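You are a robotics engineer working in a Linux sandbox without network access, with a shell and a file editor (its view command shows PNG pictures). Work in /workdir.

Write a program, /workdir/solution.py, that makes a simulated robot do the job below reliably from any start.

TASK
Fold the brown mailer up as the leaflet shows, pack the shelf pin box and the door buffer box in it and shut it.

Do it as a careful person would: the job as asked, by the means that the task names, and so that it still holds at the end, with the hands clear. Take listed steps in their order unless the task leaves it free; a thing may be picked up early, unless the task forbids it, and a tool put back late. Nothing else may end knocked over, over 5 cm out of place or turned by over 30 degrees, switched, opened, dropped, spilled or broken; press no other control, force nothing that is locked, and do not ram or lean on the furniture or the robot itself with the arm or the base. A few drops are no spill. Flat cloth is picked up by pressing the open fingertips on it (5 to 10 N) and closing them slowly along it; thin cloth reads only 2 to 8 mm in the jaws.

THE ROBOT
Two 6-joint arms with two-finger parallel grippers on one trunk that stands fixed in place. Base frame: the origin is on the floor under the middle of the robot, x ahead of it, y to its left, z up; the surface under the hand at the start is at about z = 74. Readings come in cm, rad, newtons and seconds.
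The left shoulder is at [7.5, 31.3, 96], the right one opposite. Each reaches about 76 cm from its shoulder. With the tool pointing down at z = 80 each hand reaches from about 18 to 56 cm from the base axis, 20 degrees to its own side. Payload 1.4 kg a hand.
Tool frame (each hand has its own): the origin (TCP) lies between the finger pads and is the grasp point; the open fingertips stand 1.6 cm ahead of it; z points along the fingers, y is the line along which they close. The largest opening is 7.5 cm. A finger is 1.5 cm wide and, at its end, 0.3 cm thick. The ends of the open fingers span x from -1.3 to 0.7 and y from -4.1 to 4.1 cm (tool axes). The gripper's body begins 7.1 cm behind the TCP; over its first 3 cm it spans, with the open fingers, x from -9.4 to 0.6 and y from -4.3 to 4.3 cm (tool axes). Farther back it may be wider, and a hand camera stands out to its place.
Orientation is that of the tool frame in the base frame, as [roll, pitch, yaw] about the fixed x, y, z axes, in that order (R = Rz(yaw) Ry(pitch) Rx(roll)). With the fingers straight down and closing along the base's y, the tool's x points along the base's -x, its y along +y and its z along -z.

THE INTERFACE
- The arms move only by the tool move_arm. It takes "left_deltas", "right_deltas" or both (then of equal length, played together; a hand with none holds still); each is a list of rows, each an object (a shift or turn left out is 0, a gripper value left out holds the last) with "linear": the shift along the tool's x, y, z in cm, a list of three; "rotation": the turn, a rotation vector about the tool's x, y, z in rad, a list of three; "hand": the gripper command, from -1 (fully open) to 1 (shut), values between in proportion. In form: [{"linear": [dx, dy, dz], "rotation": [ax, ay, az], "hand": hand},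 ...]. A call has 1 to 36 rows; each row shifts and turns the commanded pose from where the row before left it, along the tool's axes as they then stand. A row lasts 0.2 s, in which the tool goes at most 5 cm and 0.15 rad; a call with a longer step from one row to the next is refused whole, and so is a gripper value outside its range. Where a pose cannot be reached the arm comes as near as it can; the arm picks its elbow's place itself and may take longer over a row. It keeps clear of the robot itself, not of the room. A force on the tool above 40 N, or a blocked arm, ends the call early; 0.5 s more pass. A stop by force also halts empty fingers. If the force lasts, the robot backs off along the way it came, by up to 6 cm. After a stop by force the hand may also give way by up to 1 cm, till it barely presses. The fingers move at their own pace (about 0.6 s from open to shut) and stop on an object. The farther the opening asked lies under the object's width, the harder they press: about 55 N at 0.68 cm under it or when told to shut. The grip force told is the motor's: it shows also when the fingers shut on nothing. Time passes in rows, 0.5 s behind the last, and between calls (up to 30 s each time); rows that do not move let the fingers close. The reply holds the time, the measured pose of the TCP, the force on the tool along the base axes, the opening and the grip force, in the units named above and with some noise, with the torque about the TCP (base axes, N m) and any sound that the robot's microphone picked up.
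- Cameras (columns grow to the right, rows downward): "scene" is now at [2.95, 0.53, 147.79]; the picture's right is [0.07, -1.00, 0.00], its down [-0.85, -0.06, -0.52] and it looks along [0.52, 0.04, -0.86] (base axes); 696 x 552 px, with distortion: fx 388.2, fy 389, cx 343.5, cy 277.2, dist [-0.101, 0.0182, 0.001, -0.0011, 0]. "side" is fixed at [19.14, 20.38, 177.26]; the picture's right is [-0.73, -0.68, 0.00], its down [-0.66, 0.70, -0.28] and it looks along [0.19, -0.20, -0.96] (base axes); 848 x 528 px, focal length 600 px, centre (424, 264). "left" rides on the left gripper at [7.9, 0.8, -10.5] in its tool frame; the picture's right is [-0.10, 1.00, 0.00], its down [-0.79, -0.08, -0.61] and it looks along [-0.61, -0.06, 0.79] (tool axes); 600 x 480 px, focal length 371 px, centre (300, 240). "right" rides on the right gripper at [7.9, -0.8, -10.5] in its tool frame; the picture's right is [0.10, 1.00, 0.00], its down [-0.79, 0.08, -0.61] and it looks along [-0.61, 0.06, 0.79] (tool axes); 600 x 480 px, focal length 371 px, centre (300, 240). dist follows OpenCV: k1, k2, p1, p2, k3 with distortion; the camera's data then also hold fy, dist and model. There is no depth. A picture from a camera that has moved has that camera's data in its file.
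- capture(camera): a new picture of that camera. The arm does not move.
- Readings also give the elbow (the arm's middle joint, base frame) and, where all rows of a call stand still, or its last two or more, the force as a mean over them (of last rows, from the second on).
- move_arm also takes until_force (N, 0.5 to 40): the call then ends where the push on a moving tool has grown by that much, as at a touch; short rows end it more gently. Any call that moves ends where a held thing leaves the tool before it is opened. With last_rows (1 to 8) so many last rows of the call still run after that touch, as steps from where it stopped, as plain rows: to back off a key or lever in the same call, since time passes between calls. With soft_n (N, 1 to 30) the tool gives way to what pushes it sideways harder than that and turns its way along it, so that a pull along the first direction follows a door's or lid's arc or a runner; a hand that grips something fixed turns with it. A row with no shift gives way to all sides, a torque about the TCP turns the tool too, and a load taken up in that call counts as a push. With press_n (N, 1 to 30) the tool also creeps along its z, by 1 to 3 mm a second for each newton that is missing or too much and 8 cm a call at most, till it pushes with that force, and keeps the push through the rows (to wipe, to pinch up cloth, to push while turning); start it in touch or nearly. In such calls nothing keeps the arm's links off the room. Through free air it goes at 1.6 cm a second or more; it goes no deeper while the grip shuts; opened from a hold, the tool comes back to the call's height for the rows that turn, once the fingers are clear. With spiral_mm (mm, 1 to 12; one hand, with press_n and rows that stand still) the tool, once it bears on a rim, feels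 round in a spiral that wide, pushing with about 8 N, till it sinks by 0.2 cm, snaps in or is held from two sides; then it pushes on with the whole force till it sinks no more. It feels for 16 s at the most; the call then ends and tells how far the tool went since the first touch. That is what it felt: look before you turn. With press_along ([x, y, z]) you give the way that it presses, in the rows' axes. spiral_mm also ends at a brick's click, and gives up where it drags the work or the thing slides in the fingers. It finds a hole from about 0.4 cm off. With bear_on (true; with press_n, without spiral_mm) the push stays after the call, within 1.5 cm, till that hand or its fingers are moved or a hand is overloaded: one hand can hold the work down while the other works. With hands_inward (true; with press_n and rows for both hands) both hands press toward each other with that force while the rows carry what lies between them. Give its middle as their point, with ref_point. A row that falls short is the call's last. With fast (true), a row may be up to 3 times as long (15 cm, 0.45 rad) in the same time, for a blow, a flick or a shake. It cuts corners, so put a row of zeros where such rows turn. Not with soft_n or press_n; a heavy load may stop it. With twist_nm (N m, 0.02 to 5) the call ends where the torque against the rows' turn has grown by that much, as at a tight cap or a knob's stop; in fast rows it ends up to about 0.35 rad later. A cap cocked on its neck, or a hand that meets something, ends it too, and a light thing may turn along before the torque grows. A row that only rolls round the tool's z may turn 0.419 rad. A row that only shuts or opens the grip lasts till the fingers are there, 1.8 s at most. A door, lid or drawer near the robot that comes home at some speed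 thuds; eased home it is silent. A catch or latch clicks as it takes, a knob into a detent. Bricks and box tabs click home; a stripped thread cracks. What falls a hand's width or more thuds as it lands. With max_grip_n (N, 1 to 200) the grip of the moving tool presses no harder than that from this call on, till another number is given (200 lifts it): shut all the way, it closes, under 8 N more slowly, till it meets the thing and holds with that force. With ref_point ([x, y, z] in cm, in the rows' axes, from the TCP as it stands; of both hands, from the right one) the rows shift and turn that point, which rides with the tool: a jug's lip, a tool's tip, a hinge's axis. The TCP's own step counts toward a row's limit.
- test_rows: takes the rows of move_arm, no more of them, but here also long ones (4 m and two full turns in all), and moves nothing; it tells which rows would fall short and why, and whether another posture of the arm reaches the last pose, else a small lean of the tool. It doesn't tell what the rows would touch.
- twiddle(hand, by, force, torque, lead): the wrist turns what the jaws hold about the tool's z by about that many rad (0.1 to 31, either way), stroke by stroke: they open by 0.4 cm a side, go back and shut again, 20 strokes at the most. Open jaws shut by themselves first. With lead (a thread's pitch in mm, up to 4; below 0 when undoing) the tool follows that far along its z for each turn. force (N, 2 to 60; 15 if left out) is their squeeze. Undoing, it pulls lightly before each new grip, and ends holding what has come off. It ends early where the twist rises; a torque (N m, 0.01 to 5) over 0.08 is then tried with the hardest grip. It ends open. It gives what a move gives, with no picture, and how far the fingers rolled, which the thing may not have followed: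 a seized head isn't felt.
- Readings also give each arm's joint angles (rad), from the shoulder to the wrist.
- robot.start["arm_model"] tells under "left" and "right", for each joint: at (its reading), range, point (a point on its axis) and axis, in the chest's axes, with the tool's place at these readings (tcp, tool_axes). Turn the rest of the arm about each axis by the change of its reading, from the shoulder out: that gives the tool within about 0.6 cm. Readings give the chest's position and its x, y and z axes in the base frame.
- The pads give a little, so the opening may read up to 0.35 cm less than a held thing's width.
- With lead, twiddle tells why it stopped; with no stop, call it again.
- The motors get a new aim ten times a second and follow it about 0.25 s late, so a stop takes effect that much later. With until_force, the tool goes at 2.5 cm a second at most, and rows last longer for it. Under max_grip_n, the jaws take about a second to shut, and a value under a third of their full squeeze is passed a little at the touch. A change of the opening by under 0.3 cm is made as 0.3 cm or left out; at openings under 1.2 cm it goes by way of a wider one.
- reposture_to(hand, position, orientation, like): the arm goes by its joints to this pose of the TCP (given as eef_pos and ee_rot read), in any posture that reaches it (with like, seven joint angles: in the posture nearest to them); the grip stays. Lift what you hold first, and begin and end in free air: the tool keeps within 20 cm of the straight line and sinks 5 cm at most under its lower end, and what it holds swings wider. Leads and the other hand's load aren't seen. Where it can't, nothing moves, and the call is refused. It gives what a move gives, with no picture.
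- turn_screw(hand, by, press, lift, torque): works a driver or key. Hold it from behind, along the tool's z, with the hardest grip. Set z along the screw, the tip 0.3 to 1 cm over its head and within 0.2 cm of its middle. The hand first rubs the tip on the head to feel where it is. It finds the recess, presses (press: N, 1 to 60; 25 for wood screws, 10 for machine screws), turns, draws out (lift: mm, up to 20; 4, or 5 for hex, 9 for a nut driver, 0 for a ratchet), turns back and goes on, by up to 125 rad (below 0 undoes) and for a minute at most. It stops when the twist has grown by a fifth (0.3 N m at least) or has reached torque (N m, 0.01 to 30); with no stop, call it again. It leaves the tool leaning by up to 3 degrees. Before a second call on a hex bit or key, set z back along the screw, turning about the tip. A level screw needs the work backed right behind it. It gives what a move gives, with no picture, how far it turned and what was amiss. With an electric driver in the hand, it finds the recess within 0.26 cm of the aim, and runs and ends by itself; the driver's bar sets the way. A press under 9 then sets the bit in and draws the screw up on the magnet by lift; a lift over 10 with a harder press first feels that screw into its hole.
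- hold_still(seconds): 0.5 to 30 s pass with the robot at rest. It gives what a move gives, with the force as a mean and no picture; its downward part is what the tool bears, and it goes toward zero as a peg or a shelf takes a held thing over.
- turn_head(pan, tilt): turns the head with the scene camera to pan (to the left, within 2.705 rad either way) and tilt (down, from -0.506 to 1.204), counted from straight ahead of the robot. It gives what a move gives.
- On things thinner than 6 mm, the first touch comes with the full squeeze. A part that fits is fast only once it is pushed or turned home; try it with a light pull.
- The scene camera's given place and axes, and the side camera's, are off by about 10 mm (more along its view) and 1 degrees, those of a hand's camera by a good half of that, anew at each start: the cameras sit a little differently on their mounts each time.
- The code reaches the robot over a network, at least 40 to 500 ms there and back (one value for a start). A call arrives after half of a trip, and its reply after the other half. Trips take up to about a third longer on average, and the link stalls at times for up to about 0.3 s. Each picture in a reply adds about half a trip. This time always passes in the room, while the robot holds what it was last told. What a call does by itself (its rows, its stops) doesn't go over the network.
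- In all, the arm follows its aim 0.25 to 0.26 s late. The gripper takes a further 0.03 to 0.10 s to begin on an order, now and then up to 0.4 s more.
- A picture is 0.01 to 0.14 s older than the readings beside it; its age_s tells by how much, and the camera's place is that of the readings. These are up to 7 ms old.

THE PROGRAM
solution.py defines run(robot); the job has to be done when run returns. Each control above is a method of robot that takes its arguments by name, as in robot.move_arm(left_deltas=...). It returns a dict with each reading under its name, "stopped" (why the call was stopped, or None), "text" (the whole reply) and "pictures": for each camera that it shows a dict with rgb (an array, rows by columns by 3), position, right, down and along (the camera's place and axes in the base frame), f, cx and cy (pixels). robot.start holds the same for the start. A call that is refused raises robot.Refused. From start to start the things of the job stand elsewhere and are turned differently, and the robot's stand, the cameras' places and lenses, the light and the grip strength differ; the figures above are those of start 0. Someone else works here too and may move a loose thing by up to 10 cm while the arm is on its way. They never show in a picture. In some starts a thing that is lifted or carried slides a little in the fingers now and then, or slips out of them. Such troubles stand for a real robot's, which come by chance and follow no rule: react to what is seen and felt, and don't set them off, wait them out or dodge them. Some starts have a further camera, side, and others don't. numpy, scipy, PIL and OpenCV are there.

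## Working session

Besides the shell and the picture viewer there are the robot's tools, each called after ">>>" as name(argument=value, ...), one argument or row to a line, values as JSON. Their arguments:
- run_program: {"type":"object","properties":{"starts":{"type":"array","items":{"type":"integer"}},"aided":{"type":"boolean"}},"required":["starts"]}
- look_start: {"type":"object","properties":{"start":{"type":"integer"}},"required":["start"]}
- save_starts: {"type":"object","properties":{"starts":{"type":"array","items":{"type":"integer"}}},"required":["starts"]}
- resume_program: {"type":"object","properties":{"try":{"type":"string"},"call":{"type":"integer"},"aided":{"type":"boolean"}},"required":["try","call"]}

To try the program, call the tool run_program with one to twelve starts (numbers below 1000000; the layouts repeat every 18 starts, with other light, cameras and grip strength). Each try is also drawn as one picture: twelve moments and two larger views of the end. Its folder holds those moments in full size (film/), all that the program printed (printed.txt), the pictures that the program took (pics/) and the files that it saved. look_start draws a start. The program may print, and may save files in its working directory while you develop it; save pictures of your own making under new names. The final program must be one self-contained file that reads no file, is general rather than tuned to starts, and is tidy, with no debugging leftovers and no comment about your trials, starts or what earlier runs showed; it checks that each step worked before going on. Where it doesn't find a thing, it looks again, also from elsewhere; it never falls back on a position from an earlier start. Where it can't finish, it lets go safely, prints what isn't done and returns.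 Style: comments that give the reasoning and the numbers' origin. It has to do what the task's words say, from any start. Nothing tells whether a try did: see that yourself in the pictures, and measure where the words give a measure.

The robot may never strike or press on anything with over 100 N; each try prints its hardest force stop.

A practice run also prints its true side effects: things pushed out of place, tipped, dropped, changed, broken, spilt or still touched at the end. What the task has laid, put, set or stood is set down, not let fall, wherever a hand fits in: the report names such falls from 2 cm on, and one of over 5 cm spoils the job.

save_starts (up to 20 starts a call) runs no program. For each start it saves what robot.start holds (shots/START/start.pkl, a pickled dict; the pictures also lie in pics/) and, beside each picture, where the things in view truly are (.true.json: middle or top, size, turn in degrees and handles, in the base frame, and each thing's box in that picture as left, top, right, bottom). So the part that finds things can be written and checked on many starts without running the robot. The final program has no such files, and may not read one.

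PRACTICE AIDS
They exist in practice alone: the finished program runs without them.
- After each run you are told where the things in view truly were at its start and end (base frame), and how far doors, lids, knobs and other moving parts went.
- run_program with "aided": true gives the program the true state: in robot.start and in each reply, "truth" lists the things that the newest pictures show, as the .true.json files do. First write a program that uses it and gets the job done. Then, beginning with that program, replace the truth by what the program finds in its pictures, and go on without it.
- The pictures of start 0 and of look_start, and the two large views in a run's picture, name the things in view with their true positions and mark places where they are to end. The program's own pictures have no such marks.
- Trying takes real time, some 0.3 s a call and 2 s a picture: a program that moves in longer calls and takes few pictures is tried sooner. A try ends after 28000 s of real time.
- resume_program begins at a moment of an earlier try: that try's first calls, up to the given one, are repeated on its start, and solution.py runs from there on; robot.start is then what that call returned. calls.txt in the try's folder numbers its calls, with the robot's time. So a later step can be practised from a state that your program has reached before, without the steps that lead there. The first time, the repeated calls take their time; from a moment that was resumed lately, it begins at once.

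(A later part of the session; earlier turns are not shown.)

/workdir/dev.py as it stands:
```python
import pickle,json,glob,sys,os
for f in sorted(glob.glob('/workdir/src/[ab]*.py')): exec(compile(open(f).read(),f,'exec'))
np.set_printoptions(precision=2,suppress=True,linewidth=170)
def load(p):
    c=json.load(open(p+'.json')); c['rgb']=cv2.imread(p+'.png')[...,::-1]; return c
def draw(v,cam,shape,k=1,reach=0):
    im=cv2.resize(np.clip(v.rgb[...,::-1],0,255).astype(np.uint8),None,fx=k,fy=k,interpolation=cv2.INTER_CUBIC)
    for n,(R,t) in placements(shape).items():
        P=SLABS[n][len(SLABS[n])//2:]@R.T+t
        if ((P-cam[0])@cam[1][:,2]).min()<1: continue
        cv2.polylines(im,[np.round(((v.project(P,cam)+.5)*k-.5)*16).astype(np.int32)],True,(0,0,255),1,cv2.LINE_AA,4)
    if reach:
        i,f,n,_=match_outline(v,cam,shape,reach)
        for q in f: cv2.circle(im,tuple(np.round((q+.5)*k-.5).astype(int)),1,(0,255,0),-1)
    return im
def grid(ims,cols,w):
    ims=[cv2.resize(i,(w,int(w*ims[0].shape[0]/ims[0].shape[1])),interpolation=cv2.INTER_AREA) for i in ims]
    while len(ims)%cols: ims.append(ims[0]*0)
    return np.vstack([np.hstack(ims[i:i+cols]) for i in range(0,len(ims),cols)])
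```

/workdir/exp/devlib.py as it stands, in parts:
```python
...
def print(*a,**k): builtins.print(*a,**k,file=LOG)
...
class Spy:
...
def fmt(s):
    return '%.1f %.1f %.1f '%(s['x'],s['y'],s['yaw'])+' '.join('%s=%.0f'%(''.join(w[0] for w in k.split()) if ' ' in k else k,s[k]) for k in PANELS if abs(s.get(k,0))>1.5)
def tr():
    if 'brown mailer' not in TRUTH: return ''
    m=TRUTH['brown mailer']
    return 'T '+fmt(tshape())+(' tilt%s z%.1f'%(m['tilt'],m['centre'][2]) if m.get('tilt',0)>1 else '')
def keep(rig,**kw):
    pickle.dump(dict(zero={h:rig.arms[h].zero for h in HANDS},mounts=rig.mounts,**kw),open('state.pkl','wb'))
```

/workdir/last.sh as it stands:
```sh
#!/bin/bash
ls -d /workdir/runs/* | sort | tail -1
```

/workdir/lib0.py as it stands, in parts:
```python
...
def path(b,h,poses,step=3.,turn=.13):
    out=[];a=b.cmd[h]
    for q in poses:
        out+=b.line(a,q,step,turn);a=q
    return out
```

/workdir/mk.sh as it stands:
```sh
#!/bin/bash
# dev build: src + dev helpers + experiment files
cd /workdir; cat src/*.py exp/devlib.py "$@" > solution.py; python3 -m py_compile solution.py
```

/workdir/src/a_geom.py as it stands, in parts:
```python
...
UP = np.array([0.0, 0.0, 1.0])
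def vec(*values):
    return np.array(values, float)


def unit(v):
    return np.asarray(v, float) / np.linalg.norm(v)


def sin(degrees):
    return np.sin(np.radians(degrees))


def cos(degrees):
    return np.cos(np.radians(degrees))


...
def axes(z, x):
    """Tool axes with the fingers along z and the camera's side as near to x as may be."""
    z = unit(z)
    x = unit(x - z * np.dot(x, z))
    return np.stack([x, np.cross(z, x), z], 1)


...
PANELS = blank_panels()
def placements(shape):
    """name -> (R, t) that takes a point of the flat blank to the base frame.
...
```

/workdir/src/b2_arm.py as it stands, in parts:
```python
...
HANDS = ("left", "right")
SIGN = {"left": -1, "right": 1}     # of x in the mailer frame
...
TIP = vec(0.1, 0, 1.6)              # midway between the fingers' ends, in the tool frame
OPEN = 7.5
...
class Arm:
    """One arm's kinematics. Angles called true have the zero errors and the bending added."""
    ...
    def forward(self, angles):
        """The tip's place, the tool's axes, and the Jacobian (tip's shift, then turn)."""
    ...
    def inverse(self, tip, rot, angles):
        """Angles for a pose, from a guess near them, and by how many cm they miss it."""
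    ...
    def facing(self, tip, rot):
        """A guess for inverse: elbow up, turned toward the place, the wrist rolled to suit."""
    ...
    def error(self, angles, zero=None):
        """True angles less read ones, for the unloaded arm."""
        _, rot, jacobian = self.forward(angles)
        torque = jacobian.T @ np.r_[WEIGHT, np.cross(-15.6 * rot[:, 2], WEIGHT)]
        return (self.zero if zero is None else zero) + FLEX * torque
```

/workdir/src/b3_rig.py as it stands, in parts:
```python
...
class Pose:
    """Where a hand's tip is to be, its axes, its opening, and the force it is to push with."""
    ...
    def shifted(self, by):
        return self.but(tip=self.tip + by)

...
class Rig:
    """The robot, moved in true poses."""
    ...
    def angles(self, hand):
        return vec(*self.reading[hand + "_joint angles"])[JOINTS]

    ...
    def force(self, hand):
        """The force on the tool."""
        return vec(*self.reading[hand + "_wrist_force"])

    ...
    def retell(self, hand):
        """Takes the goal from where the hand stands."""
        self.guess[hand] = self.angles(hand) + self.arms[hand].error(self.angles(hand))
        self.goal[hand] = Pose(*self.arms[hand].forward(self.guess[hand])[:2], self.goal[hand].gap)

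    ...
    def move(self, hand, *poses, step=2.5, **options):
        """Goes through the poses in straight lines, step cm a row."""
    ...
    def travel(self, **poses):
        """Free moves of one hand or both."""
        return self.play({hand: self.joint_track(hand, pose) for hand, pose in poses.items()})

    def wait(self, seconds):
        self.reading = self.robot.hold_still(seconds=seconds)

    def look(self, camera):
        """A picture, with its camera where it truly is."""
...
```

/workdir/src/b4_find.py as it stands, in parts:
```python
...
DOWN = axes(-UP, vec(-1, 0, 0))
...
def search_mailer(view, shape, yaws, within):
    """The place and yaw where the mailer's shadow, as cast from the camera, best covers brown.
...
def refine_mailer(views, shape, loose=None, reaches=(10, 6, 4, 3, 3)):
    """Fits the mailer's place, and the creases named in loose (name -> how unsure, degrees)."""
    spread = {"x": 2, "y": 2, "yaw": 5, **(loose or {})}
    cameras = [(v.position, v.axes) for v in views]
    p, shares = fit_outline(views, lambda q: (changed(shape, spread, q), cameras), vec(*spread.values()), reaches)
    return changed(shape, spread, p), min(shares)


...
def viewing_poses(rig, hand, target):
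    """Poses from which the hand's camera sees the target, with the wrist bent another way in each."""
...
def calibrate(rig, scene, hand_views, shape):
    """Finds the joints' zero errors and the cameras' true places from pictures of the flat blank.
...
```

>>> run_program(
  starts=[5,11],
  aided=true,
)

```text
start 5: the program ran to its end; ended at 161 s after 87 calls; force stops 22, the hardest at 56 N; side effects: none; picture: runs/016_start5/film.png
truly, at the start (base frame, cm): brown mailer middle [35.8, 5.3, 74.1], turned -87.0 degrees; shelf pin box middle [39.7, 41.1, 74.9], turned -25.0 degrees; brown mailer inside top [36.2, 5.3, 74.3], turned -87.0 degrees; door buffer box middle [41.5, -30.8, 74.9], turned -19.0 degrees; brown mailer right outer wall middle [36.4, -8.7, 74.1], turned to 0.0 degrees (shut 90.0, open 0.0); brown mailer right front ear middle [26.7, -8.6, 74.1], turned to -0.0 degrees (shut 90.0, open 0.0); brown mailer right wall top middle [36.6, -12.2, 74.1], turned to 0.0 degrees (shut 90.0, open 0.0); brown mailer right inner wall middle [36.7, -15.6, 74.1], turned to 0.0 degrees (shut 90.0, open 0.0); brown mailer right back ear middle [46.0, -7.7, 74.1], turned to 0.0 degrees (shut 90.0, open 0.0); brown mailer front wall middle [26.0, 4.8, 74.1], turned to 0.0 degrees (shut 90.0, open 0.0); brown mailer left wall top middle [34.9, 22.8, 74.1], turned to 0.0 degrees (shut 90.0, open 0.0); brown mailer left inner wall middle [34.8, 26.2, 74.1], turned to 0.0 degrees (shut 90.0, open 0.0); brown mailer left outer wall middle [35.1, 19.3, 74.1], turned to 0.0 degrees (shut 90.0, open 0.0); brown mailer back wall middle [45.6, 5.7, 74.1], turned to -0.0 degrees (shut 90.0, open 0.0); brown mailer left front ear middle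 [25.5, 18.3, 74.1], turned to -0.0 degrees (shut 90.0, open 0.0); brown mailer left back ear middle [44.8, 19.2, 74.1], turned to 0.0 degrees (shut 90.0, open 0.0)
truly, at the end (base frame, cm): brown mailer middle [36.9, 5.2, 74.2], turned -86.0 degrees; shelf pin box middle [39.7, 41.1, 74.9], turned -25.0 degrees; brown mailer inside top [37.3, 5.2, 74.3], turned -86.0 degrees; door buffer box middle [41.5, -30.8, 74.9], turned -19.0 degrees; brown mailer left inner wall middle [35.5, 26.0, 74.2], turned to -0.0 degrees (shut 90.0, open 0.0); brown mailer left wall top middle [35.7, 22.6, 74.2], turned to -0.0 degrees (shut 90.0, open 0.0); brown mailer left front ear middle [26.3, 18.0, 74.2], turned to 0.0 degrees (shut 90.0, open 0.0); brown mailer left outer wall middle [35.9, 19.1, 74.2], turned to 0.0 degrees (shut 90.0, open 0.0); brown mailer right inner wall middle [38.4, -15.7, 74.2], turned to 0.0 degrees (shut 90.0, open 0.0)
truly, parts that move: brown mailer right outer wall turns from 90 (shut) to 0 (open) degrees: 0 at the start, 0 to 0 on the way, 0 at the end; brown mailer right front ear turns from 90 (shut) to 0 (open) degrees: -0 at the start, -0 to -0 on the way, 0 at the end; brown mailer right wall top turns from 90 (shut) to 0 (open) degrees: 0 at the start, 0 to 0.2 on the way, 0.2 at the end; brown mailer right inner wall turns from 90 (shut) to 0 (open) degrees: 0 at the start, 0 to 0 on the way, 0 at the end; brown mailer right back ear turns from 90 (shut) to 0 (open) degrees: 0 at the start, 0 to 0 on the way, 0 at the end; brown mailer front wall turns from 90 (shut) to 0 (open) degrees: 0 at the start, 0 to 0 on the way, 0 at the end; brown mailer left wall top turns from 90 (shut) to 0 (open) degrees: 0 at the start, 0 to 0 on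 the way, -0 at the end; brown mailer left inner wall turns from 90 (shut) to 0 (open) degrees: 0 at the start, 0 to 0 on the way, -0 at the end

start 11: the program ran to its end; ended at 149 s after 87 calls; force stops 21, the hardest at 55 N; side effects: none; picture: runs/016_start11/film.png
truly, at the start (base frame, cm): brown mailer middle [33.2, -1.3, 74.1], turned -87.0 degrees; shelf pin box middle [29.4, 31.2, 74.9], turned 13.0 degrees; brown mailer inside top [33.6, -1.2, 74.3], turned -87.0 degrees; door buffer box middle [28.2, -37.7, 74.9], turned 40.0 degrees; brown mailer left outer wall middle [32.4, 12.7, 74.1], turned to 0.0 degrees (shut 90.0, open 0.0); brown mailer right wall top middle [34.3, -18.7, 74.1], turned to 0.0 degrees (shut 90.0, open 0.0); brown mailer left wall top middle [32.2, 16.2, 74.1], turned to 0.0 degrees (shut 90.0, open 0.0); brown mailer right inner wall middle [34.5, -22.1, 74.1], turned to 0.0 degrees (shut 90.0, open 0.0); brown mailer right outer wall middle [34.1, -15.2, 74.1], turned to 0.0 degrees (shut 90.0, open 0.0); brown mailer left inner wall middle [32.0, 19.6, 74.1], turned to 0.0 degrees (shut 90.0, open 0.0); brown mailer left front ear middle [22.8, 11.6, 74.1], turned to -0.0 degrees (shut 90.0, open 0.0); brown mailer right back ear middle [43.7, -14.1, 74.1], turned to 0.0 degrees (shut 90.0, open 0.0); brown mailer left back ear middle [42.1, 12.8, 74.1], turned to 0.0 degrees (shut 90.0, open 0.0); brown mailer right front ear middle [24.4, -15.3, 74.1], turned to -0.0 degrees (shut 90.0, open 0.0); brown mailer front wall middle [23.5, -1.8, 74.1], turned to 0.0 degrees (shut 90.0, open 0.0); brown mailer back wall middle [43.0, -0.7, 74.1], turned to -0.0 degrees (shut 90.0, open 0.0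)
truly, at the end (base frame, cm): brown mailer middle [34.5, -1.2, 74.1], turned -87.0 degrees; shelf pin box middle [29.4, 31.2, 74.9], turned 13.0 degrees; brown mailer inside top [34.9, -1.1, 74.3], turned -87.0 degrees; door buffer box middle [28.2, -37.7, 74.9], turned 40.0 degrees; brown mailer right inner wall middle [35.7, -22.0, 74.2], turned to -0.0 degrees (shut 90.0, open 0.0); brown mailer left inner wall middle [33.4, 19.7, 74.2], turned to 0.0 degrees (shut 90.0, open 0.0); brown mailer right wall top middle [35.5, -18.6, 74.2], turned to 0.0 degrees (shut 90.0, open 0.0); brown mailer right front ear middle [25.6, -15.1, 74.2], turned to 0.0 degrees (shut 90.0, open 0.0); brown mailer left wall top middle [33.6, 16.3, 74.2], turned to 0.0 degrees (shut 90.0, open 0.0); brown mailer right outer wall middle [35.3, -15.1, 74.2], turned to 0.0 degrees (shut 90.0, open 0.0); brown mailer left front ear middle [24.2, 11.8, 74.2], turned to 0.0 degrees (shut 90.0, open 0.0)
truly, parts that move: brown mailer left outer wall turns from 90 (shut) to 0 (open) degrees: 0 at the start, 0 to 0 on the way, 0 at the end; brown mailer right wall top turns from 90 (shut) to 0 (open) degrees: 0 at the start, 0 to 0 on the way, 0 at the end; brown mailer left wall top turns from 90 (shut) to 0 (open) degrees: 0 at the start, 0 to 0 on the way, 0 at the end; brown mailer right inner wall turns from 90 (shut) to 0 (open) degrees: 0 at the start, 0 to 0 on the way, -0 at the end; brown mailer right outer wall turns from 90 (shut) to 0 (open) degrees: 0 at the start, 0 to 0 on the way, 0 at the end; brown mailer left inner wall turns from 90 (shut) to 0 (open) degrees: 0 at the start, 0 to 0 on the way, 0 at the end; brown mailer left front ear turns from 90 (shut) to 0 (open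) degrees: -0 at the start, -0 to -0 on the way, 0 at the end; brown mailer right back ear turns from 90 (shut) to 0 (open) degrees: 0 at the start, 0 to 0 on the way, 0 at the end
```

```bash
cd /workdir; for d in runs/016*; do echo $d; cat $d/log.txt; tail -5 $d/printed.txt; done
```

```text
runs/016_start11
35.0 -0.5 -85.0  0.12324856400000006
34.7 -0.5 -86.1  0.9208494208494209 T 33.2 -1.3 -87.0 
32.5 -1.6 -87.4  [0.92 0.77 0.82 0.92 0.91 0.82 0.76 0.8  0.74] 0.9970127840000003
left [ 1.49 -0.8   0.28 -0.65  0.66 -1.35] [-0.24 -0.03 -0.53] True
right [-1.85 -0.83  0.61  1.64 -2.11  3.75] [-0.29 -0.07  0.25] True
left free err [-0.18  0.03  0.18] | 0.61:1 0.46:1 0.29:2 0.13:1 
   TEXT 32 ['stopped in row 3 (left hand): the force on the tool passed its limit at 41 N (the readings are from after the stop); the commanded pose is now the measured one']
   TEXT 33 ['stopped in row 6 (left hand): the force on the tool passed its limit at 48 N (the readings are from after the stop); the commanded pose is now the measured one']
   TEXT 34 ['stopped in row 6 (left hand): the force on the tool passed its limit at 45 N (the readings are from after the stop); the commanded pose is now the measured one']
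   TEXT 35 ['stopped in row 7 (left hand): the force on the tool passed its limit at 46 N (the readings are from after the stop); the commanded pose is now the measured one']
left free err [-0.38  0.39 -0.37] | 0.41:12 0.45:16 0.73:20 0.80:24 
   TEXT 46 ['stopped in row 2 (left hand): the force on the tool passed its limit at 46 N (the readings are from after the stop); the commanded pose is now the measured one']
   TEXT 47 ['stopped in row 6 (left hand): the force on the tool passed its limit at 48 N (the readings are from after the stop); the commanded pose is now the measured one']
   TEXT 48 ['stopped in row 5 (left hand): the force on the tool passed its limit at 48 N (the readings are from after the stop); the commanded pose is now the measured one']
   TEXT 49 ['stopped in row 5 (left hand): the force on the tool passed its limit at 48 N (the readings are from after the stop); the commanded pose is now the measured one']
   TEXT 50 ['stopped in row 6 (left hand): the force on the tool passed its limit at 46 N (the readings are from after the stop); the commanded pose is now the measured one']
   TEXT 51 ['stopped in row 6 (left hand): the force on the tool passed its limit at 48 N (the readings are from after the stop); the commanded pose is now the measured one']
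right free err [-0.04  0.24  0.16] | 0.67:2 0.36:2 0.05:2 0.13:4 
   TEXT 65 ['stopped in row 3 (right hand): the force on the tool passed its limit at 41 N (the readings are from after the stop); the commanded pose is now the measured one']
   TEXT 66 ['stopped in row 6 (right hand): the force on the tool passed its limit at 44 N (the readings are from after the stop); the commanded pose is now the measured one']
   TEXT 67 ['stopped in row 6 (right hand): the force on the tool passed its limit at 48 N (the readings are from after the stop); the commanded pose is now the measured one']
   TEXT 68 ['stopped in row 6 (right hand): the force on the tool passed its limit at 46 N (the readings are from after the stop); the commanded pose is now the measured one']
right free err [-0.28 -0.15  0.01] | 0.95:14 0.77:18 0.97:22 1.09:26 
   TEXT 78 ['stopped in row 3 (right hand): the force on the tool passed its limit at 42 N (the readings are from after the stop); the commanded pose is now the measured one']
   TEXT 79 ['stopped in row 5 (right hand): the force on the tool passed its limit at 51 N (the readings are from after the stop); the commanded pose is now the measured one']
   TEXT 80 ['stopped in row 5 (right hand): the force on the tool passed its limit at 46 N (the readings are from after the stop); the commanded pose is now the measured one']
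   TEXT 81 ['stopped in row 5 (right hand): the force on the tool passed its limit at 55 N (the readings are from after the stop); the commanded pose is now the measured one']
   TEXT 82 ['stopped in row 6 (right hand): the force on the tool passed its limit at 47 N (the readings are from after the stop); the commanded pose is now the measured one']
   TEXT 83 ['stopped in row 5 (right hand): the force on the tool passed its limit at 48 N (the readings are from after the stop); the commanded pose is now the measured one']
   TEXT 84 ['stopped in row 6 (right hand): the force on the tool passed its limit at 46 N (the readings are from after the stop); the commanded pose is now the measured one']
T 34.5 -1.2 -87.0 
runs/016_start5
37.0 5.5 -90.0  0.125840497
36.7 5.7 -89.7  0.6144578313253012 T 35.8 5.3 -87.0 
36.6 4.8 -88.1  [0.91 0.65 0.77 0.77 0.82 0.85 0.66 0.84 0.84] 1.0127190590000001
left [ 0.8  -0.79 -0.31 -3.07 -0.59 -2.49] [-0.37  0.12  0.19] True
right [-0.82 -1.06  0.47 -2.   -0.73 -1.48] [ 0.43  0.59 -1.08] True
left free err [-0.08 -0.03  0.13] | 0.54:1 0.39:1 0.27:1 0.12:5 
   TEXT 32 ['stopped in row 3 (left hand): the force on the tool passed its limit at 46 N (the readings are from after the stop); the commanded pose is now the measured one']
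   TEXT 33 ['stopped in row 6 (left hand): the force on the tool passed its limit at 48 N (the readings are from after the stop); the commanded pose is now the measured one']
   TEXT 34 ['stopped in row 6 (left hand): the force on the tool passed its limit at 46 N (the readings are from after the stop); the commanded pose is now the measured one']
   TEXT 35 ['stopped in row 6 (left hand): the force on the tool passed its limit at 52 N (the readings are from after the stop); the commanded pose is now the measured one']
left free err [-0.23  0.42 -0.04] | 0.48:13 0.70:20 0.92:24 1.17:26 
   TEXT 45 ['stopped in row 3 (left hand): the force on the tool passed its limit at 45 N (the readings are from after the stop); the commanded pose is now the measured one']
   TEXT 46 ['stopped in row 5 (left hand): the force on the tool passed its limit at 48 N (the readings are from after the stop); the commanded pose is now the measured one']
   TEXT 47 ['stopped in row 5 (left hand): the force on the tool passed its limit at 48 N (the readings are from after the stop); the commanded pose is now the measured one']
   TEXT 48 ['stopped in row 5 (left hand): the force on the tool passed its limit at 54 N (the readings are from after the stop); the commanded pose is now the measured one']
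   TEXT 49 ['stopped in row 5 (left hand): the force on the tool passed its limit at 56 N (the readings are from after the stop); the commanded pose is now the measured one']
   TEXT 50 ['stopped in row 6 (left hand): the force on the tool passed its limit at 47 N (the readings are from after the stop); the commanded pose is now the measured one']
   TEXT 51 ['stopped in row 5 (left hand): the force on the tool passed its limit at 47 N (the readings are from after the stop); the commanded pose is now the measured one']
   TEXT 54 ['left hand out of reach, approached as far as the arm can: row 15 (row 15: joint 4 at its end (1 is at the shoulder); short by 0.4 cm and 0.017 rad)']
right free err [0.3  0.03 0.26] | 0.70:2 0.39:0 0.19:3 0.01:1 
   TEXT 65 ['stopped in row 3 (right hand): the force on the tool passed its limit at 44 N (the readings are from after the stop); the commanded pose is now the measured one']
   TEXT 66 ['stopped in row 6 (right hand): the force on the tool passed its limit at 45 N (the readings are from after the stop); the commanded pose is now the measured one']
   TEXT 67 ['stopped in row 6 (right hand): the force on the tool passed its limit at 48 N (the readings are from after the stop); the commanded pose is now the measured one']
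   TEXT 68 ['stopped in row 7 (right hand): the force on the tool passed its limit at 45 N (the readings are from after the stop); the commanded pose is now the measured one']
right free err [-0.33 -0.27 -0.19] | 0.45:12 0.56:16 0.92:21 0.76:25 
   TEXT 78 ['stopped in row 3 (right hand): the force on the tool passed its limit at 41 N (the readings are from after the stop); the commanded pose is now the measured one']
   TEXT 79 ['stopped in row 5 (right hand): the force on the tool passed its limit at 54 N (the readings are from after the stop); the commanded pose is now the measured one']
   TEXT 80 ['stopped in row 6 (right hand): the force on the tool passed its limit at 52 N (the readings are from after the stop); the commanded pose is now the measured one']
   TEXT 81 ['stopped in row 5 (right hand): the force on the tool passed its limit at 47 N (the readings are from after the stop); the commanded pose is now the measured one']
   TEXT 82 ['stopped in row 6 (right hand): the force on the tool passed its limit at 54 N (the readings are from after the stop); the commanded pose is now the measured one']
   TEXT 83 ['stopped in row 6 (right hand): the force on the tool passed its limit at 56 N (the readings are from after the stop); the commanded pose is now the measured one']
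   TEXT 84 ['stopped in row 6 (right hand): the force on the tool passed its limit at 45 N (the readings are from after the stop); the commanded pose is now the measured one']
T 36.9 5.2 -86.0 
```

```bash
cd /workdir; cat > t9.py <<'E'
from dev import *
D=[];T=[]
for s in (5,11):
    rec=pickle.load(open(f'runs/016_start{s}/press.pkl','rb'))
    for k,(h,qc,q,F,Tq,(tip,R,Jm),e,Fc) in enumerate(rec):
        Tt=Tq*100+np.cross(-R@TIP,F)
        tau=Jm.T@np.r_[F,Tt]; D.append(q-qc);T.append(tau/100)
        if s==5 and k<16: print(h,Fc,F,Tq,'e',e,'dq',np.degrees(q-qc),'tau',tau/100)
D=np.array(D);T=np.array(T)
for j in range(6):
    k=np.polyfit(D[:,j],T[:,j],1); print(j,k,np.std(T[:,j]-np.polyval(k,D[:,j])),np.std(T[:,j]))
E
python3 t9.py
```

```text
left (0, 0, -10) [ 3.3 -1.4 22. ] [ 0.01 -0.21  0.01] e [-0.37  0.06 -0.11] dq [ 0.09 -1.41 -0.37  0.7  -1.16 -0.28] tau [-0.29 -8.27 -4.82  0.15 -0.34  0.05]
left (0, 0, -20) [ 4.5 -2.7 35.1] [-0.14 -0.35  0.  ] e [-0.68  0.2  -0.57] dq [-0.08 -2.07 -1.1   1.29 -2.48 -0.4 ] tau [ -0.16 -13.11  -7.44   0.36  -0.85   0.07]
left (5, 0, -20) [ 0.4 -1.8 29.5] [-0.2  -0.25 -0.06] e [-0.38  0.26 -0.4 ] dq [ 0.02 -1.53 -1.03  3.84 -4.1  -0.29] tau [  0.5  -10.44  -5.08   1.05  -1.03  -0.04]
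left (-5, 0, -20) [ 0.1  2.1 13.8] [-0.08 -0.16  0.01] e [-0.33 -0.16  0.03] dq [ 0.    0.08 -0.04 -0.04 -0.06 -0.07] tau [-0.64 -4.62 -1.86  0.78 -0.06 -0.1 ]
left (0, 5, -20) [ 2.4  0.7 15.3] [-0.04 -0.21  0.02] e [-0.28 -0.09  0.04] dq [-0.03  0.07 -0.08  0.04 -0.   -0.05] tau [-0.73 -5.69 -3.15  0.2  -0.06 -0.02]
left (0, -5, -20) [ 2.4  0.7 14.9] [-0.03 -0.16 -0.02] e [-0.36 -0.17  0.07] dq [ 0.02  0.04 -0.1   0.04 -0.   -0.05] tau [-0.69 -5.5  -3.04  0.24 -0.04 -0.06]
left (0, 0, -25) [ 2.6  0.2 15.8] [-0.05 -0.18  0.02] e [-0.36 -0.17  0.04] dq [ 0.03  0.11 -0.16  0.06 -0.02 -0.03] tau [-0.62 -5.92 -3.35  0.17 -0.14 -0.  ]
left (0, 0, -12) [ 7.4 -2.  33.1] [-0.11 -0.27  0.06] e [-0.74  0.23 -0.52] dq [-0.08 -0.89 -0.59  1.17 -1.83 -0.23] tau [ -1.02 -12.77  -7.86  -0.12  -0.48   0.1 ]
left (0, 0, -10) [-4.6  0.4 15.7] [-0.04 -0.03  0.02] e [-0.32  0.62  0.15] dq [ 0.03 -0.02 -0.02 -0.07 -0.03  0.02] tau [ 0.92 -5.73 -2.23  0.07  0.15  0.04]
left (0, 0, -20) [-4.5  0.3 13.9] [-0.09 -0.03  0.02] e [-0.21  0.63  0.13] dq [ 0.02 -0.02  0.1  -0.13  0.03 -0.02] tau [ 0.93 -5.06 -1.89  0.08  0.06  0.07]
left (5, 0, -20) [-6.8  2.5 15.3] [-0.12 -0.08 -0.01] e [-0.06  0.69  0.1 ] dq [-0.07  0.1  -0.09  0.    0.01 -0.08] tau [ 0.69 -5.05 -1.01  0.7   0.21  0.11]
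left (-5, 0, -20) [-5.   1.  14.6] [-0.01 -0.11  0.03] e [0.14 0.67 0.14] dq [-0.07  0.04 -0.06  0.02  0.03 -0.07] tau [ 0.78 -5.22 -1.77  0.17  0.29  0.04]
left (0, 5, -20) [-6.2  1.6 16.6] [-0.09 -0.03  0.04] e [0.35 0.7  0.09] dq [-0.01  0.03 -0.01  0.01  0.01  0.07] tau [ 0.82 -5.79 -1.72  0.36  0.23  0.11]
left (0, -5, -20) [-4.   0.7 12.8] [ 0.04 -0.02  0.04] e [0.63 0.65 0.15] dq [-0.02 -0.05  0.09 -0.2   0.03  0.02] tau [ 0.64 -4.62 -1.67  0.09  0.29  0.02]
left (0, 0, -25) [-4.1  1.1 13.3] [ 0.   -0.05  0.06] e [0.96 0.72 0.14] dq [-0.07  0.05  0.01 -0.1   0.02  0.07] tau [ 0.49 -4.84 -1.73  0.03  0.38  0.03]
left (0, 0, -12) [-7.   3.1 32.5] [-0.07 -0.36  0.  ] e [ 0.28  1.13 -0.79] dq [ 0.13 -1.24 -0.27 -3.48  4.58 -1.26] tau [  0.47 -12.2   -4.93  -0.32   1.16  -0.15]
0 [106.02   0.21] 0.7021927625275058 0.7275398054284367
1 [202.07  -5.96] 1.3836375227935915 2.7411267501238514
2 [215.64  -2.65] 1.1216090833369006 1.8060778796737014
3 [11.89  0.06] 0.2994761249039946 0.40010050695575405
4 [14.74  0.07] 0.19553824752680568 0.449171950419492
5 [7.72 0.01] 0.05790816347397007 0.07008521423552093
```

```bash
cd /workdir; cat >> exp/devlib.py <<'E'
def parked(hand): return Pose((22,-46*SIGN[hand],100),DOWN,OPEN)
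def begin(robot):
    rig=Rig(Spy(robot))
    rig.travel(**{h:parked(h) for h in HANDS})
    rig.robot.turn_head(pan=0,tilt=1.0)
    scene=rig.look('scene')
    shape=search_mailer(scene,dict(x=42,y=0,yaw=0),np.arange(-180,180,5),45)
    shape,q=refine_mailer([scene],shape)
    R,c=placements(shape)['base']; views={}
    for h in HANDS:
        views[h]=[]
        for p in viewing_poses(rig,h,c+R@vec(0,4,0)):
            rig.travel(**{h:p}); views[h].append(rig.look(h))
        rig.travel(**{h:parked(h)})
    shape,q=calibrate(rig,scene,views,shape); print(fmt(shape),np.array(q),tr())
    keep(rig,shape=shape)
    return rig,shape
def resume(robot,path):
    """rig with the calibration of an earlier try"""
    rig=Rig(Spy(robot))
    for h in HANDS: rig.arms[h].zero=np.array(path['zero'][h]); rig.retell(h)
    rig.mounts={k:np.array(v) for k,v in path['mounts'].items()}
    return rig
def jt(rig,h):
    a=rig.arms[h]; q=rig.angles(h); qc,_=a.inverse(rig.aim[h][0]+rig.aim[h][1]@TIP,rig.aim[h][1],q)
    tip,R,Jm=a.forward(q); F=rig.force(h)
    tau=Jm.T@np.r_[F,vec(*rig.reading[h+'_wrist_torque'])*100+np.cross(-R@TIP,F)]/100
    return 'F%s dq%s tau%s raw%s'%(np.round(F).astype(int),np.round(np.degrees(q-qc),1),np.round(tau,1),np.round(a.forward(q+a.error(q))[0]-vec(0,0,74),2))
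E
cat > exp/f2.py <<'E'
def run(robot):
    rig,shape=begin(robot); h='right'
    p=Pose(vec(40,-32,74.),axes(-UP,vec(-1,0,0)))
    rig.travel(**{h:p.shifted(UP*8)}); rig.move(h,p.shifted(UP*1.5)); rig.move(h,p.shifted(UP*.6),step=.4); print(jt(rig,h))
    for d in (.3,0,-.3,-.8,-1.6,-.8,-.3,0,.3):
        rig.move(h,p.shifted(UP*d)); print(d,jt(rig,h))
        if d in(-.3,0): rig.wait(3); print('  3s',jt(rig,h))
    rig.move(h,p.shifted(-UP*1.2),step=.4)
    for d in ((1.5,0),(3,0),(0,0),(-2,0),(0,0),(0,1),(0,2),(0,0),(0,-2),(0,0)):
        rig.move(h,p.shifted(vec(*d,-1.2)),step=.5); print(d,jt(rig,h))
    rig.move(h,p.shifted(UP*3),step=.5); print('up',jt(rig,h))
E
./mk.sh exp/f2.py
```

```text
(no output)
```

>>> run_program(
  starts=[13],
)

```text
start 13: the program ran to its end; ended at 98 s after 49 calls; force stops 0; side effects: none; picture: runs/017_start13/film.png
truly, at the start (base frame, cm): brown mailer middle [24.9, 1.6, 74.1], turned -78.0 degrees; shelf pin box middle [59.4, 39.4, 74.9], turned 70.0 degrees; brown mailer inside top [25.3, 1.7, 74.3], turned -78.0 degrees; door buffer box middle [47.2, -44.2, 74.9], turned 169.0 degrees; brown mailer left inner wall middle [20.6, 22.1, 74.1], turned to 0.0 degrees (shut 90.0, open 0.0); brown mailer left wall top middle [21.3, 18.8, 74.1], turned to 0.0 degrees (shut 90.0, open 0.0); brown mailer left back ear middle [31.6, 16.8, 74.1], turned to 0.0 degrees (shut 90.0, open 0.0); brown mailer right inner wall middle [29.2, -18.8, 74.1], turned to 0.0 degrees (shut 90.0, open 0.0); brown mailer left outer wall middle [22.0, 15.3, 74.1], turned to 0.0 degrees (shut 90.0, open 0.0); brown mailer left lid wing middle [41.6, 17.5, 74.1], turned to 0.0 degrees (shut 90.0, open 0.0); brown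 mailer right wall top middle [28.5, -15.5, 74.1], turned to 0.0 degrees (shut 90.0, open 0.0)
truly, at the end (base frame, cm): brown mailer middle [24.9, 1.6, 74.1], turned -78.0 degrees; shelf pin box middle [59.4, 39.4, 74.9], turned 70.0 degrees; brown mailer inside top [25.3, 1.7, 74.3], turned -78.0 degrees; door buffer box middle [47.2, -44.2, 74.9], turned 169.0 degrees; brown mailer right inner wall middle [29.2, -18.8, 74.1], turned to 0.0 degrees (shut 90.0, open 0.0); brown mailer right wall top middle [28.5, -15.5, 74.1], turned to 0.0 degrees (shut 90.0, open 0.0); brown mailer right back ear middle [37.1, -9.6, 74.1], turned to 0.0 degrees (shut 90.0, open 0.0); brown mailer right outer wall middle [27.8, -12.1, 74.1], turned to 0.0 degrees (shut 90.0, open 0.0); brown mailer right lid wing middle [46.5, -6.2, 74.1], turned to 0.0 degrees (shut 90.0, open 0.0); brown mailer right front ear middle [18.2, -13.5, 74.1], turned to -0.0 degrees (shut 90.0, open 0.0); brown mailer back wall middle [34.5, 3.6, 74.1], turned to -0.0 degrees (shut 90.0, open 0.0); brown mailer left inner wall middle [20.6, 22.1, 74.1], turned to 0.0 degrees (shut 90.0, open 0.0); brown mailer lid middle [43.9, 5.6, 74.1], turned to -0.0 degrees (shut 90.0, open 0.0); brown mailer left wall top middle [21.3, 18.8, 74.1], turned to 0.0 degrees (shut 90.0, open 0.0); brown mailer front wall middle [15.3, -0.4, 74.1], turned to 0.0 degrees (shut 90.0, open 0.0); brown mailer tuck flap middle [53.0, 7.5, 74.1], turned to -0.0 degrees (shut 90.0, open 0.0)
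truly, parts that move: brown mailer left inner wall turns from 90 (shut) to 0 (open) degrees: 0 at the start, 0 to 0 on the way, 0 at the end; brown mailer left wall top turns from 90 (shut) to 0 (open) degrees: 0 at the start, 0 to 0 on the way, 0 at the end; brown mailer left back ear turns from 90 (shut) to 0 (open) degrees: 0 at the start, 0 to 0 on the way, 0 at the end; brown mailer right inner wall turns from 90 (shut) to 0 (open) degrees: 0 at the start, 0 to 0 on the way, 0 at the end; brown mailer left outer wall turns from 90 (shut) to 0 (open) degrees: 0 at the start, 0 to 0 on the way, 0 at the end; brown mailer left lid wing turns from 90 (shut) to 0 (open) degrees: 0 at the start, 0 to 0 on the way, 0 at the end; brown mailer right wall top turns from 90 (shut) to 0 (open) degrees: 0 at the start, 0 to 0 on the way, 0 at the end; brown mailer right front ear turns from 90 (shut) to 0 (open) degrees: -0 at the start, -0 to -0 on the way, -0 at the end
```

```bash
cd /workdir; d=$(./last.sh); cat $d/log.txt; tail -5 $d/printed.txt
```

```text
25.1 1.3 -78.4  [0.93 0.82 0.8  0.97 0.9  0.65 0.82 0.95 0.9 ] 
F[-2 -1  1] dq[-0.   0.  -0.4  0.5 -0.1 -0.4] tau[-0.2  0.   0.5  0.4  0.1 -0.1] raw[ 40.08 -32.01   0.72]
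0.3 F[-1  0  2] dq[-0.1 -0.1 -0.2  0.3 -0.1 -0.4] tau[-0.  -0.4  0.2  0.5  0.  -0. ] raw[ 40.05 -32.08   0.43]
0 F[ 0 -1  2] dq[-0.1 -0.1 -0.2  0.3 -0.1 -0.4] tau[-0.2 -0.5 -0.1  0.2  0.1 -0.1] raw[ 40.07 -32.08   0.13]
  3s F[-2  0  2] dq[-0.1 -0.1 -0.2  0.3 -0.1 -0.4] tau[ 0.1 -0.4  0.4  0.5 -0.1 -0. ] raw[ 40.07 -32.08   0.13]
-0.3 F[-1  0  7] dq[-0.  -0.2 -0.3  0.6 -0.1 -0.3] tau[-0.1 -2.1 -0.8  0.5  0.1  0. ] raw[ 40.07 -32.    -0.04]
  3s F[-3 -1  7] dq[-0.  -0.2 -0.3  0.6 -0.1 -0.4] tau[-0.5 -1.6  0.1  0.9  0.2 -0.1] raw[ 40.07 -32.01  -0.04]
-0.8 F[-1 -1 16] dq[-0.1 -0.8 -0.5  1.4 -0.1 -0.4] tau[-0.5 -5.  -1.9  1.   0.2 -0. ] raw[ 40.02 -32.07  -0.11]
-1.6 F[ 0 -1 28] dq[-0.1 -1.5 -0.7  3.2 -0.1 -0.4] tau[-0.3 -9.4 -4.3  1.1  0.2 -0. ] raw[ 39.73 -32.06  -0.33]
-0.8 F[ 4  0 16] dq[-0.3 -1.  -0.2  1.2 -0.1 -0.4] tau[ 0.  -6.  -4.  -0.3  0.1 -0. ] raw[ 39.97 -32.14  -0.12]
-0.3 F[0 0 7] dq[-0.3 -0.3 -0.2  0.5 -0.1 -0.4] tau[ 0.1 -2.5 -1.3  0.2  0.  -0. ] raw[ 40.02 -32.14  -0.05]
  3s F[1 0 7] dq[-0.3 -0.3 -0.2  0.5 -0.1 -0.4] tau[ 0.2 -2.5 -1.6 -0.  -0.   0. ] raw[ 40.02 -32.14  -0.05]
0 F[4 0 1] dq[-0.1 -0.1  0.   0.  -0.1 -0.4] tau[ 0.1 -1.2 -1.8 -0.9 -0.1 -0. ] raw[ 40.03 -32.07   0.05]
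  3s F[5 0 2] dq[-0.1 -0.1  0.   0.  -0.1 -0.3] tau[ 0.3 -1.5 -2.1 -1.  -0.1 -0. ] raw[ 40.03 -32.07   0.05]
0.3 F[ 3 -1 -2] dq[-0.1  0.2  0.2 -0.2 -0.1 -0.4] tau[-0.2 -0.2 -1.1 -0.9  0.1 -0.1] raw[ 39.93 -32.07   0.16]
(1.5, 0) F[-3  0 20] dq[-0.1 -1.  -0.1  4.7 -0.1 -0.4] tau[-0.2 -6.1 -1.9  1.6  0.1 -0.1] raw[ 39.95 -32.01  -0.14]
(3, 0) F[-8 -1 14] dq[-0.1 -0.9  0.2  7.   0.3 -0.2] tau[-0.4 -3.1  1.1  2.8  0.2 -0.1] raw[ 40.11 -32.01   0.  ]
(0, 0) F[ 4  0 23] dq[-0.  -1.  -1.   2.8  0.3 -0. ] tau[ 0.2 -8.3 -5.  -0.  -0.1  0. ] raw[ 39.85 -32.1   -0.17]
(-2, 0) F[ 6 -1 26] dq[ 0.1 -1.4 -1.  -0.5  0.3  0.1] tau[-0.3 -9.3 -6.3 -0.5  0.1 -0. ] raw[ 39.47 -32.08  -0.25]
(0, 0) F[ 0 -1 24] dq[-0.  -1.2 -0.6  2.3  0.3 -0. ] tau[-0.3 -7.9 -3.8  0.8  0.2 -0. ] raw[ 39.83 -32.1   -0.21]
(0, 1) F[ 2 -3 22] dq[-0.3 -1.2 -0.4  2.2  2.1 -0.8] tau[-1.  -7.8 -4.3  0.4  0.6 -0.1] raw[ 39.79 -31.89  -0.22]
(0, 2) F[ 1 -6 22] dq[-0.5 -1.2 -0.5  2.2  4.4 -1.4] tau[-1.9 -7.4 -3.7  0.7  1.2 -0.2] raw[ 39.85 -31.8   -0.17]
(0, 0) F[ 0  0 23] dq[ 0.  -1.3 -0.4  2.1  0.7 -0. ] tau[ 0.1 -7.6 -3.5  0.9  0.1  0. ] raw[ 39.89 -32.19  -0.2 ]
(0, -2) F[ 0  6 22] dq[ 0.2 -1.  -0.6  2.8 -4.1  1.3] tau[ 2.2 -7.1 -3.   1.1 -1.3  0.3] raw[ 39.79 -32.44  -0.22]
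(0, 0) F[ 3  0 23] dq[-0.1 -1.1 -0.7  2.6 -0.2 -0. ] tau[ 0.1 -8.  -4.5  0.3 -0.1  0. ] raw[ 39.81 -32.    -0.18]
up F[ 1 -1 -2] dq[-0.1  0.2  0.2 -0.1 -0.2 -0. ] tau[-0.3  0.4 -0.1 -0.4  0.2 -0. ] raw[ 39.9  -32.     2.86]
```

```bash
cd /workdir; sed -i 's/^SOFTNESS = .*/SOFTNESS = 0.01 \/ vec(300, 360, 350, 20, 16, 10)/; s/^FLEX = .*/FLEX = 0.01 \/ vec(1500, 1800, 1200, 150, 90, 100)/' src/b2_arm.py
cat > chk.py <<'E'
from dev import *
ST=pickle.load(open('/workdir/shots/0/start.pkl','rb'))
ARMS={h:Arm(ST['arm_model'][h],vec(0,0,95.98)) for h in HANDS}
def tool_points(gap):
    P=[];L=[]
    for s in (-1,1):
        for b in np.arange(0,8.8,.5):
            t=np.interp(b,[0,3.1,4.9,7.6,8.8],[.3,.8,1.5,2.7,2.7])
            for x in np.linspace(.6,-.6-.93*min(b,7.6),2+int(b)):
                for y in (0,t): P.append((x,s*(gap/2+y),-b));L.append('tip' if b<2.6 else 'finger')
    for x in np.linspace(-9.5,.5,6):
        for y in np.linspace(-4.8,4.8,6):
            for z in (-8.7,-11.7): P.append((x,y,z));L.append('body')
    for z in np.arange(-13,-29,-2.5):
        for a in range(0,360,45): P.append((-4.5+4*cos(a),4*sin(a),z));L.append('wrist')
    for t in np.linspace(0,1,5):
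        for y in (-1.8,1.8):
            for z in (-10.8,-13.5): P.append((t*9.4,y,z));L.append('cam')
    return np.array(P),np.array(L)
def panel_dist(P,shape):
    out={}
    for n,(R,t) in placements(shape).items():
        Q=(P-t)@R; poly=np.array(PANELS[n][3],float); c=poly.mean(0); d=np.full(len(P),-1e9)
        for a,b in zip(poly,np.roll(poly,-1,0)):
            m=unit([(b-a)[1],-(b-a)[0]]); m*=np.sign(m@(a-c)); d=np.maximum(d,(Q[:,:2]-a)@m)
        out[n]=np.hypot(np.maximum(d,0),np.maximum(np.abs(Q[:,2]-.15)-.15,0))
    return out
def world(p):
    P,L=tool_points(p.gap); return P@p.rot.T+p.tip,L
def check(hand,p,shape=None,other=None,tag='',skip=(),quiet=False):
    a=ARMS[hand]; q,miss=a.inverse(p.tip,p.rot,a.facing(p.tip,p.rot))
    m=np.degrees(np.minimum(q-a.limits[0],a.limits[1]-q)); P,L=world(p); far=L!='tip'
    plat=np.linalg.norm(np.maximum(np.c_[P[:,0]-16.5,np.abs(P[:,1])-42,P[:,2]-89.5],0),axis=1).min()
    s='%s miss%.1f q%s marg j%d:%.0f tab %.1f plat %.1f'%(tag,miss,np.round(np.degrees(q)).astype(int),np.argmin(m)+1,m.min(),P[far,2].min()-74,plat)
    if shape:
        D=panel_dist(P[far],shape); w=sorted((d.min(),n,L[far][d.argmin()]) for n,d in D.items() if n not in skip)[:2]
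        s+=' | '+', '.join('%s/%s %.1f'%(n,l,d) for d,n,l in w)
    if other is not None:
        O,_=world(other); s+=' | hands %.1f'%np.linalg.norm(P[:,None]-O[None],axis=2).min()
    if not quiet: print(s)
    return miss,m.min()
E
cat > t10.py <<'E'
from chk import *
def wingpose(shape,beta,pt=(12.9,20.5),gap=0):
    R,t=placements(shape)['right wing']
    return Pose(R@vec(*pt,.15)+t,R@axes(vec(-cos(beta),sin(beta),0),vec(0,-1,0)),gap)
for cx,cy in ((28.5,0),(33,0),(31,-5)):
    base=dict(x=cx,y=cy,yaw=-90); R,t=placements(base)['base']
    hold=Pose(R@vec(0,-4.5,.3)+t,R@axes(vec(.45,0,-1),vec(1,0,0)))
    check('left',hold,base,tag='hold')
    for tb,tl,w,be in ((0,0,45,15),(15,3,45,5),(35,5,42,-10),(55,0,35,-25),(75,-10,20,-32),(100,-30,10,-35),(135,-60,5,-35),(172,-92,0,-35)):
        s={**base,'back':tb,'lid':tl,'right wing':w}
        check('right',wingpose(s,be),s,hold,tag=f'{cx} {tb}',skip=('right wing',))
    check('left',hold,s,tag='hold')
E
python3 t10.py
```

```text
hold miss7.1 q[ 45  27 145 -10  73 118] marg j6:0 tab 1.6 plat 2.7 | base/finger 1.3, front/finger 1.9
28.5 0 miss0.0 q[  6  47 100   6  49  22] marg j5:47 tab 3.8 plat 19.9 | lid/finger 5.9, tuck/finger 6.7 | hands 17.3
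28.5 15 miss0.0 q[  7  38 108   4  48  13] marg j5:46 tab 7.5 plat 18.0 | lid/finger 6.1, tuck/finger 6.5 | hands 16.9
28.5 35 miss0.0 q[  8  26 115   6  47  -1] marg j5:45 tab 10.8 plat 15.6 | lid/finger 5.5, tuck/finger 5.8 | hands 17.4
28.5 55 miss0.0 q[  9  20 114  20  45 -19] marg j5:43 tab 13.0 plat 14.7 | lid/finger 4.5, tuck/finger 4.8 | hands 17.2
28.5 75 miss0.0 q[  8  20 112  34  38 -42] marg j5:36 tab 12.8 plat 15.5 | lid/finger 3.9, tuck/finger 4.3 | hands 15.4
28.5 100 miss0.0 q[  9  18 114  42  36 -58] marg j5:34 tab 12.5 plat 15.1 | lid/finger 3.7, tuck/finger 4.1 | hands 13.2
28.5 135 miss0.0 q[  9  13 126  36  35 -65] marg j5:33 tab 10.4 plat 12.0 | lid/finger 3.8, tuck/finger 4.1 | hands 10.7
28.5 172 miss0.0 q[ 10  14 134  27  35 -72] marg j5:33 tab 6.7 plat 9.8 | lid/finger 3.8, tuck/finger 4.1 | hands 10.3
hold miss7.1 q[ 45  27 145 -10  73 118] marg j6:0 tab 1.6 plat 2.7 | left wing/body 0.5, lid/body 0.8
hold miss4.9 q[ 39  31 136  -3  71 118] marg j6:0 tab 1.6 plat 7.2 | base/finger 1.3, front/finger 1.9
33 0 miss0.0 q[ 6 55 84 15 49 22] marg j5:47 tab 3.8 plat 24.4 | lid/finger 5.9, tuck/finger 6.7 | hands 17.3
33 15 miss0.0 q[ 6 45 93 11 48 13] marg j5:46 tab 7.5 plat 22.5 | lid/finger 6.1, tuck/finger 6.5 | hands 16.9
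33 35 miss0.0 q[  7  34 102  12  46  -2] marg j5:44 tab 10.8 plat 20.1 | lid/finger 5.5, tuck/finger 5.8 | hands 17.4
33 55 miss0.0 q[  8  29 101  26  45 -20] marg j5:43 tab 13.0 plat 19.2 | lid/finger 4.5, tuck/finger 4.8 | hands 17.2
33 75 miss0.0 q[  7  29  99  39  38 -44] marg j5:36 tab 12.8 plat 20.0 | lid/finger 3.9, tuck/finger 4.3 | hands 15.4
33 100 miss0.0 q[  8  28 100  48  36 -60] marg j5:34 tab 12.5 plat 19.6 | lid/finger 3.7, tuck/finger 4.1 | hands 13.2
33 135 miss0.0 q[  8  22 113  41  35 -67] marg j5:33 tab 10.4 plat 16.5 | lid/finger 3.8, tuck/finger 4.1 | hands 10.7
33 172 miss0.0 q[  9  23 122  33  34 -75] marg j5:32 tab 6.7 plat 14.3 | lid/finger 3.8, tuck/finger 4.1 | hands 10.3
hold miss4.9 q[ 39  31 136  -3  71 118] marg j6:0 tab 1.6 plat 7.2 | left wing/body 0.5, lid/body 0.8
hold miss8.2 q[ 48  33 132  -4  74 118] marg j6:0 tab 1.6 plat 5.2 | base/finger 1.3, front/finger 1.9
31 0 miss0.0 q[ 0 52 90 17 47 14] marg j5:45 tab 3.8 plat 22.4 | lid/finger 5.9, tuck/finger 6.7 | hands 17.3
31 15 miss0.0 q[ 0 42 99 14 45  5] marg j5:43 tab 7.5 plat 20.5 | lid/finger 6.1, tuck/finger 6.5 | hands 16.9
31 35 miss0.0 q[  0  31 107  17  43 -11] marg j5:41 tab 10.8 plat 18.1 | lid/finger 5.5, tuck/finger 5.8 | hands 17.4
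31 55 miss0.0 q[  1  26 106  32  42 -30] marg j5:40 tab 13.0 plat 17.2 | lid/finger 4.5, tuck/finger 4.8 | hands 17.2
31 75 miss0.0 q[  0  26 102  48  37 -55] marg j5:35 tab 12.8 plat 18.0 | lid/finger 3.9, tuck/finger 4.3 | hands 15.4
31 100 miss0.0 q[  0  26 103  57  36 -73] marg j4:31 tab 12.5 plat 17.6 | lid/finger 3.7, tuck/finger 4.1 | hands 13.2
31 135 miss0.0 q[  0  21 116  52  35 -82] marg j5:33 tab 10.4 plat 14.5 | lid/finger 3.8, tuck/finger 4.1 | hands 10.7
31 172 miss0.0 q[  0  22 124  45  35 -91] marg j6:27 tab 6.7 plat 12.3 | lid/finger 3.8, tuck/finger 4.1 | hands 10.3
hold miss8.2 q[ 48  33 132  -4  74 118] marg j6:0 tab 1.6 plat 5.2 | left wing/body 0.5, lid/body 0.8
```

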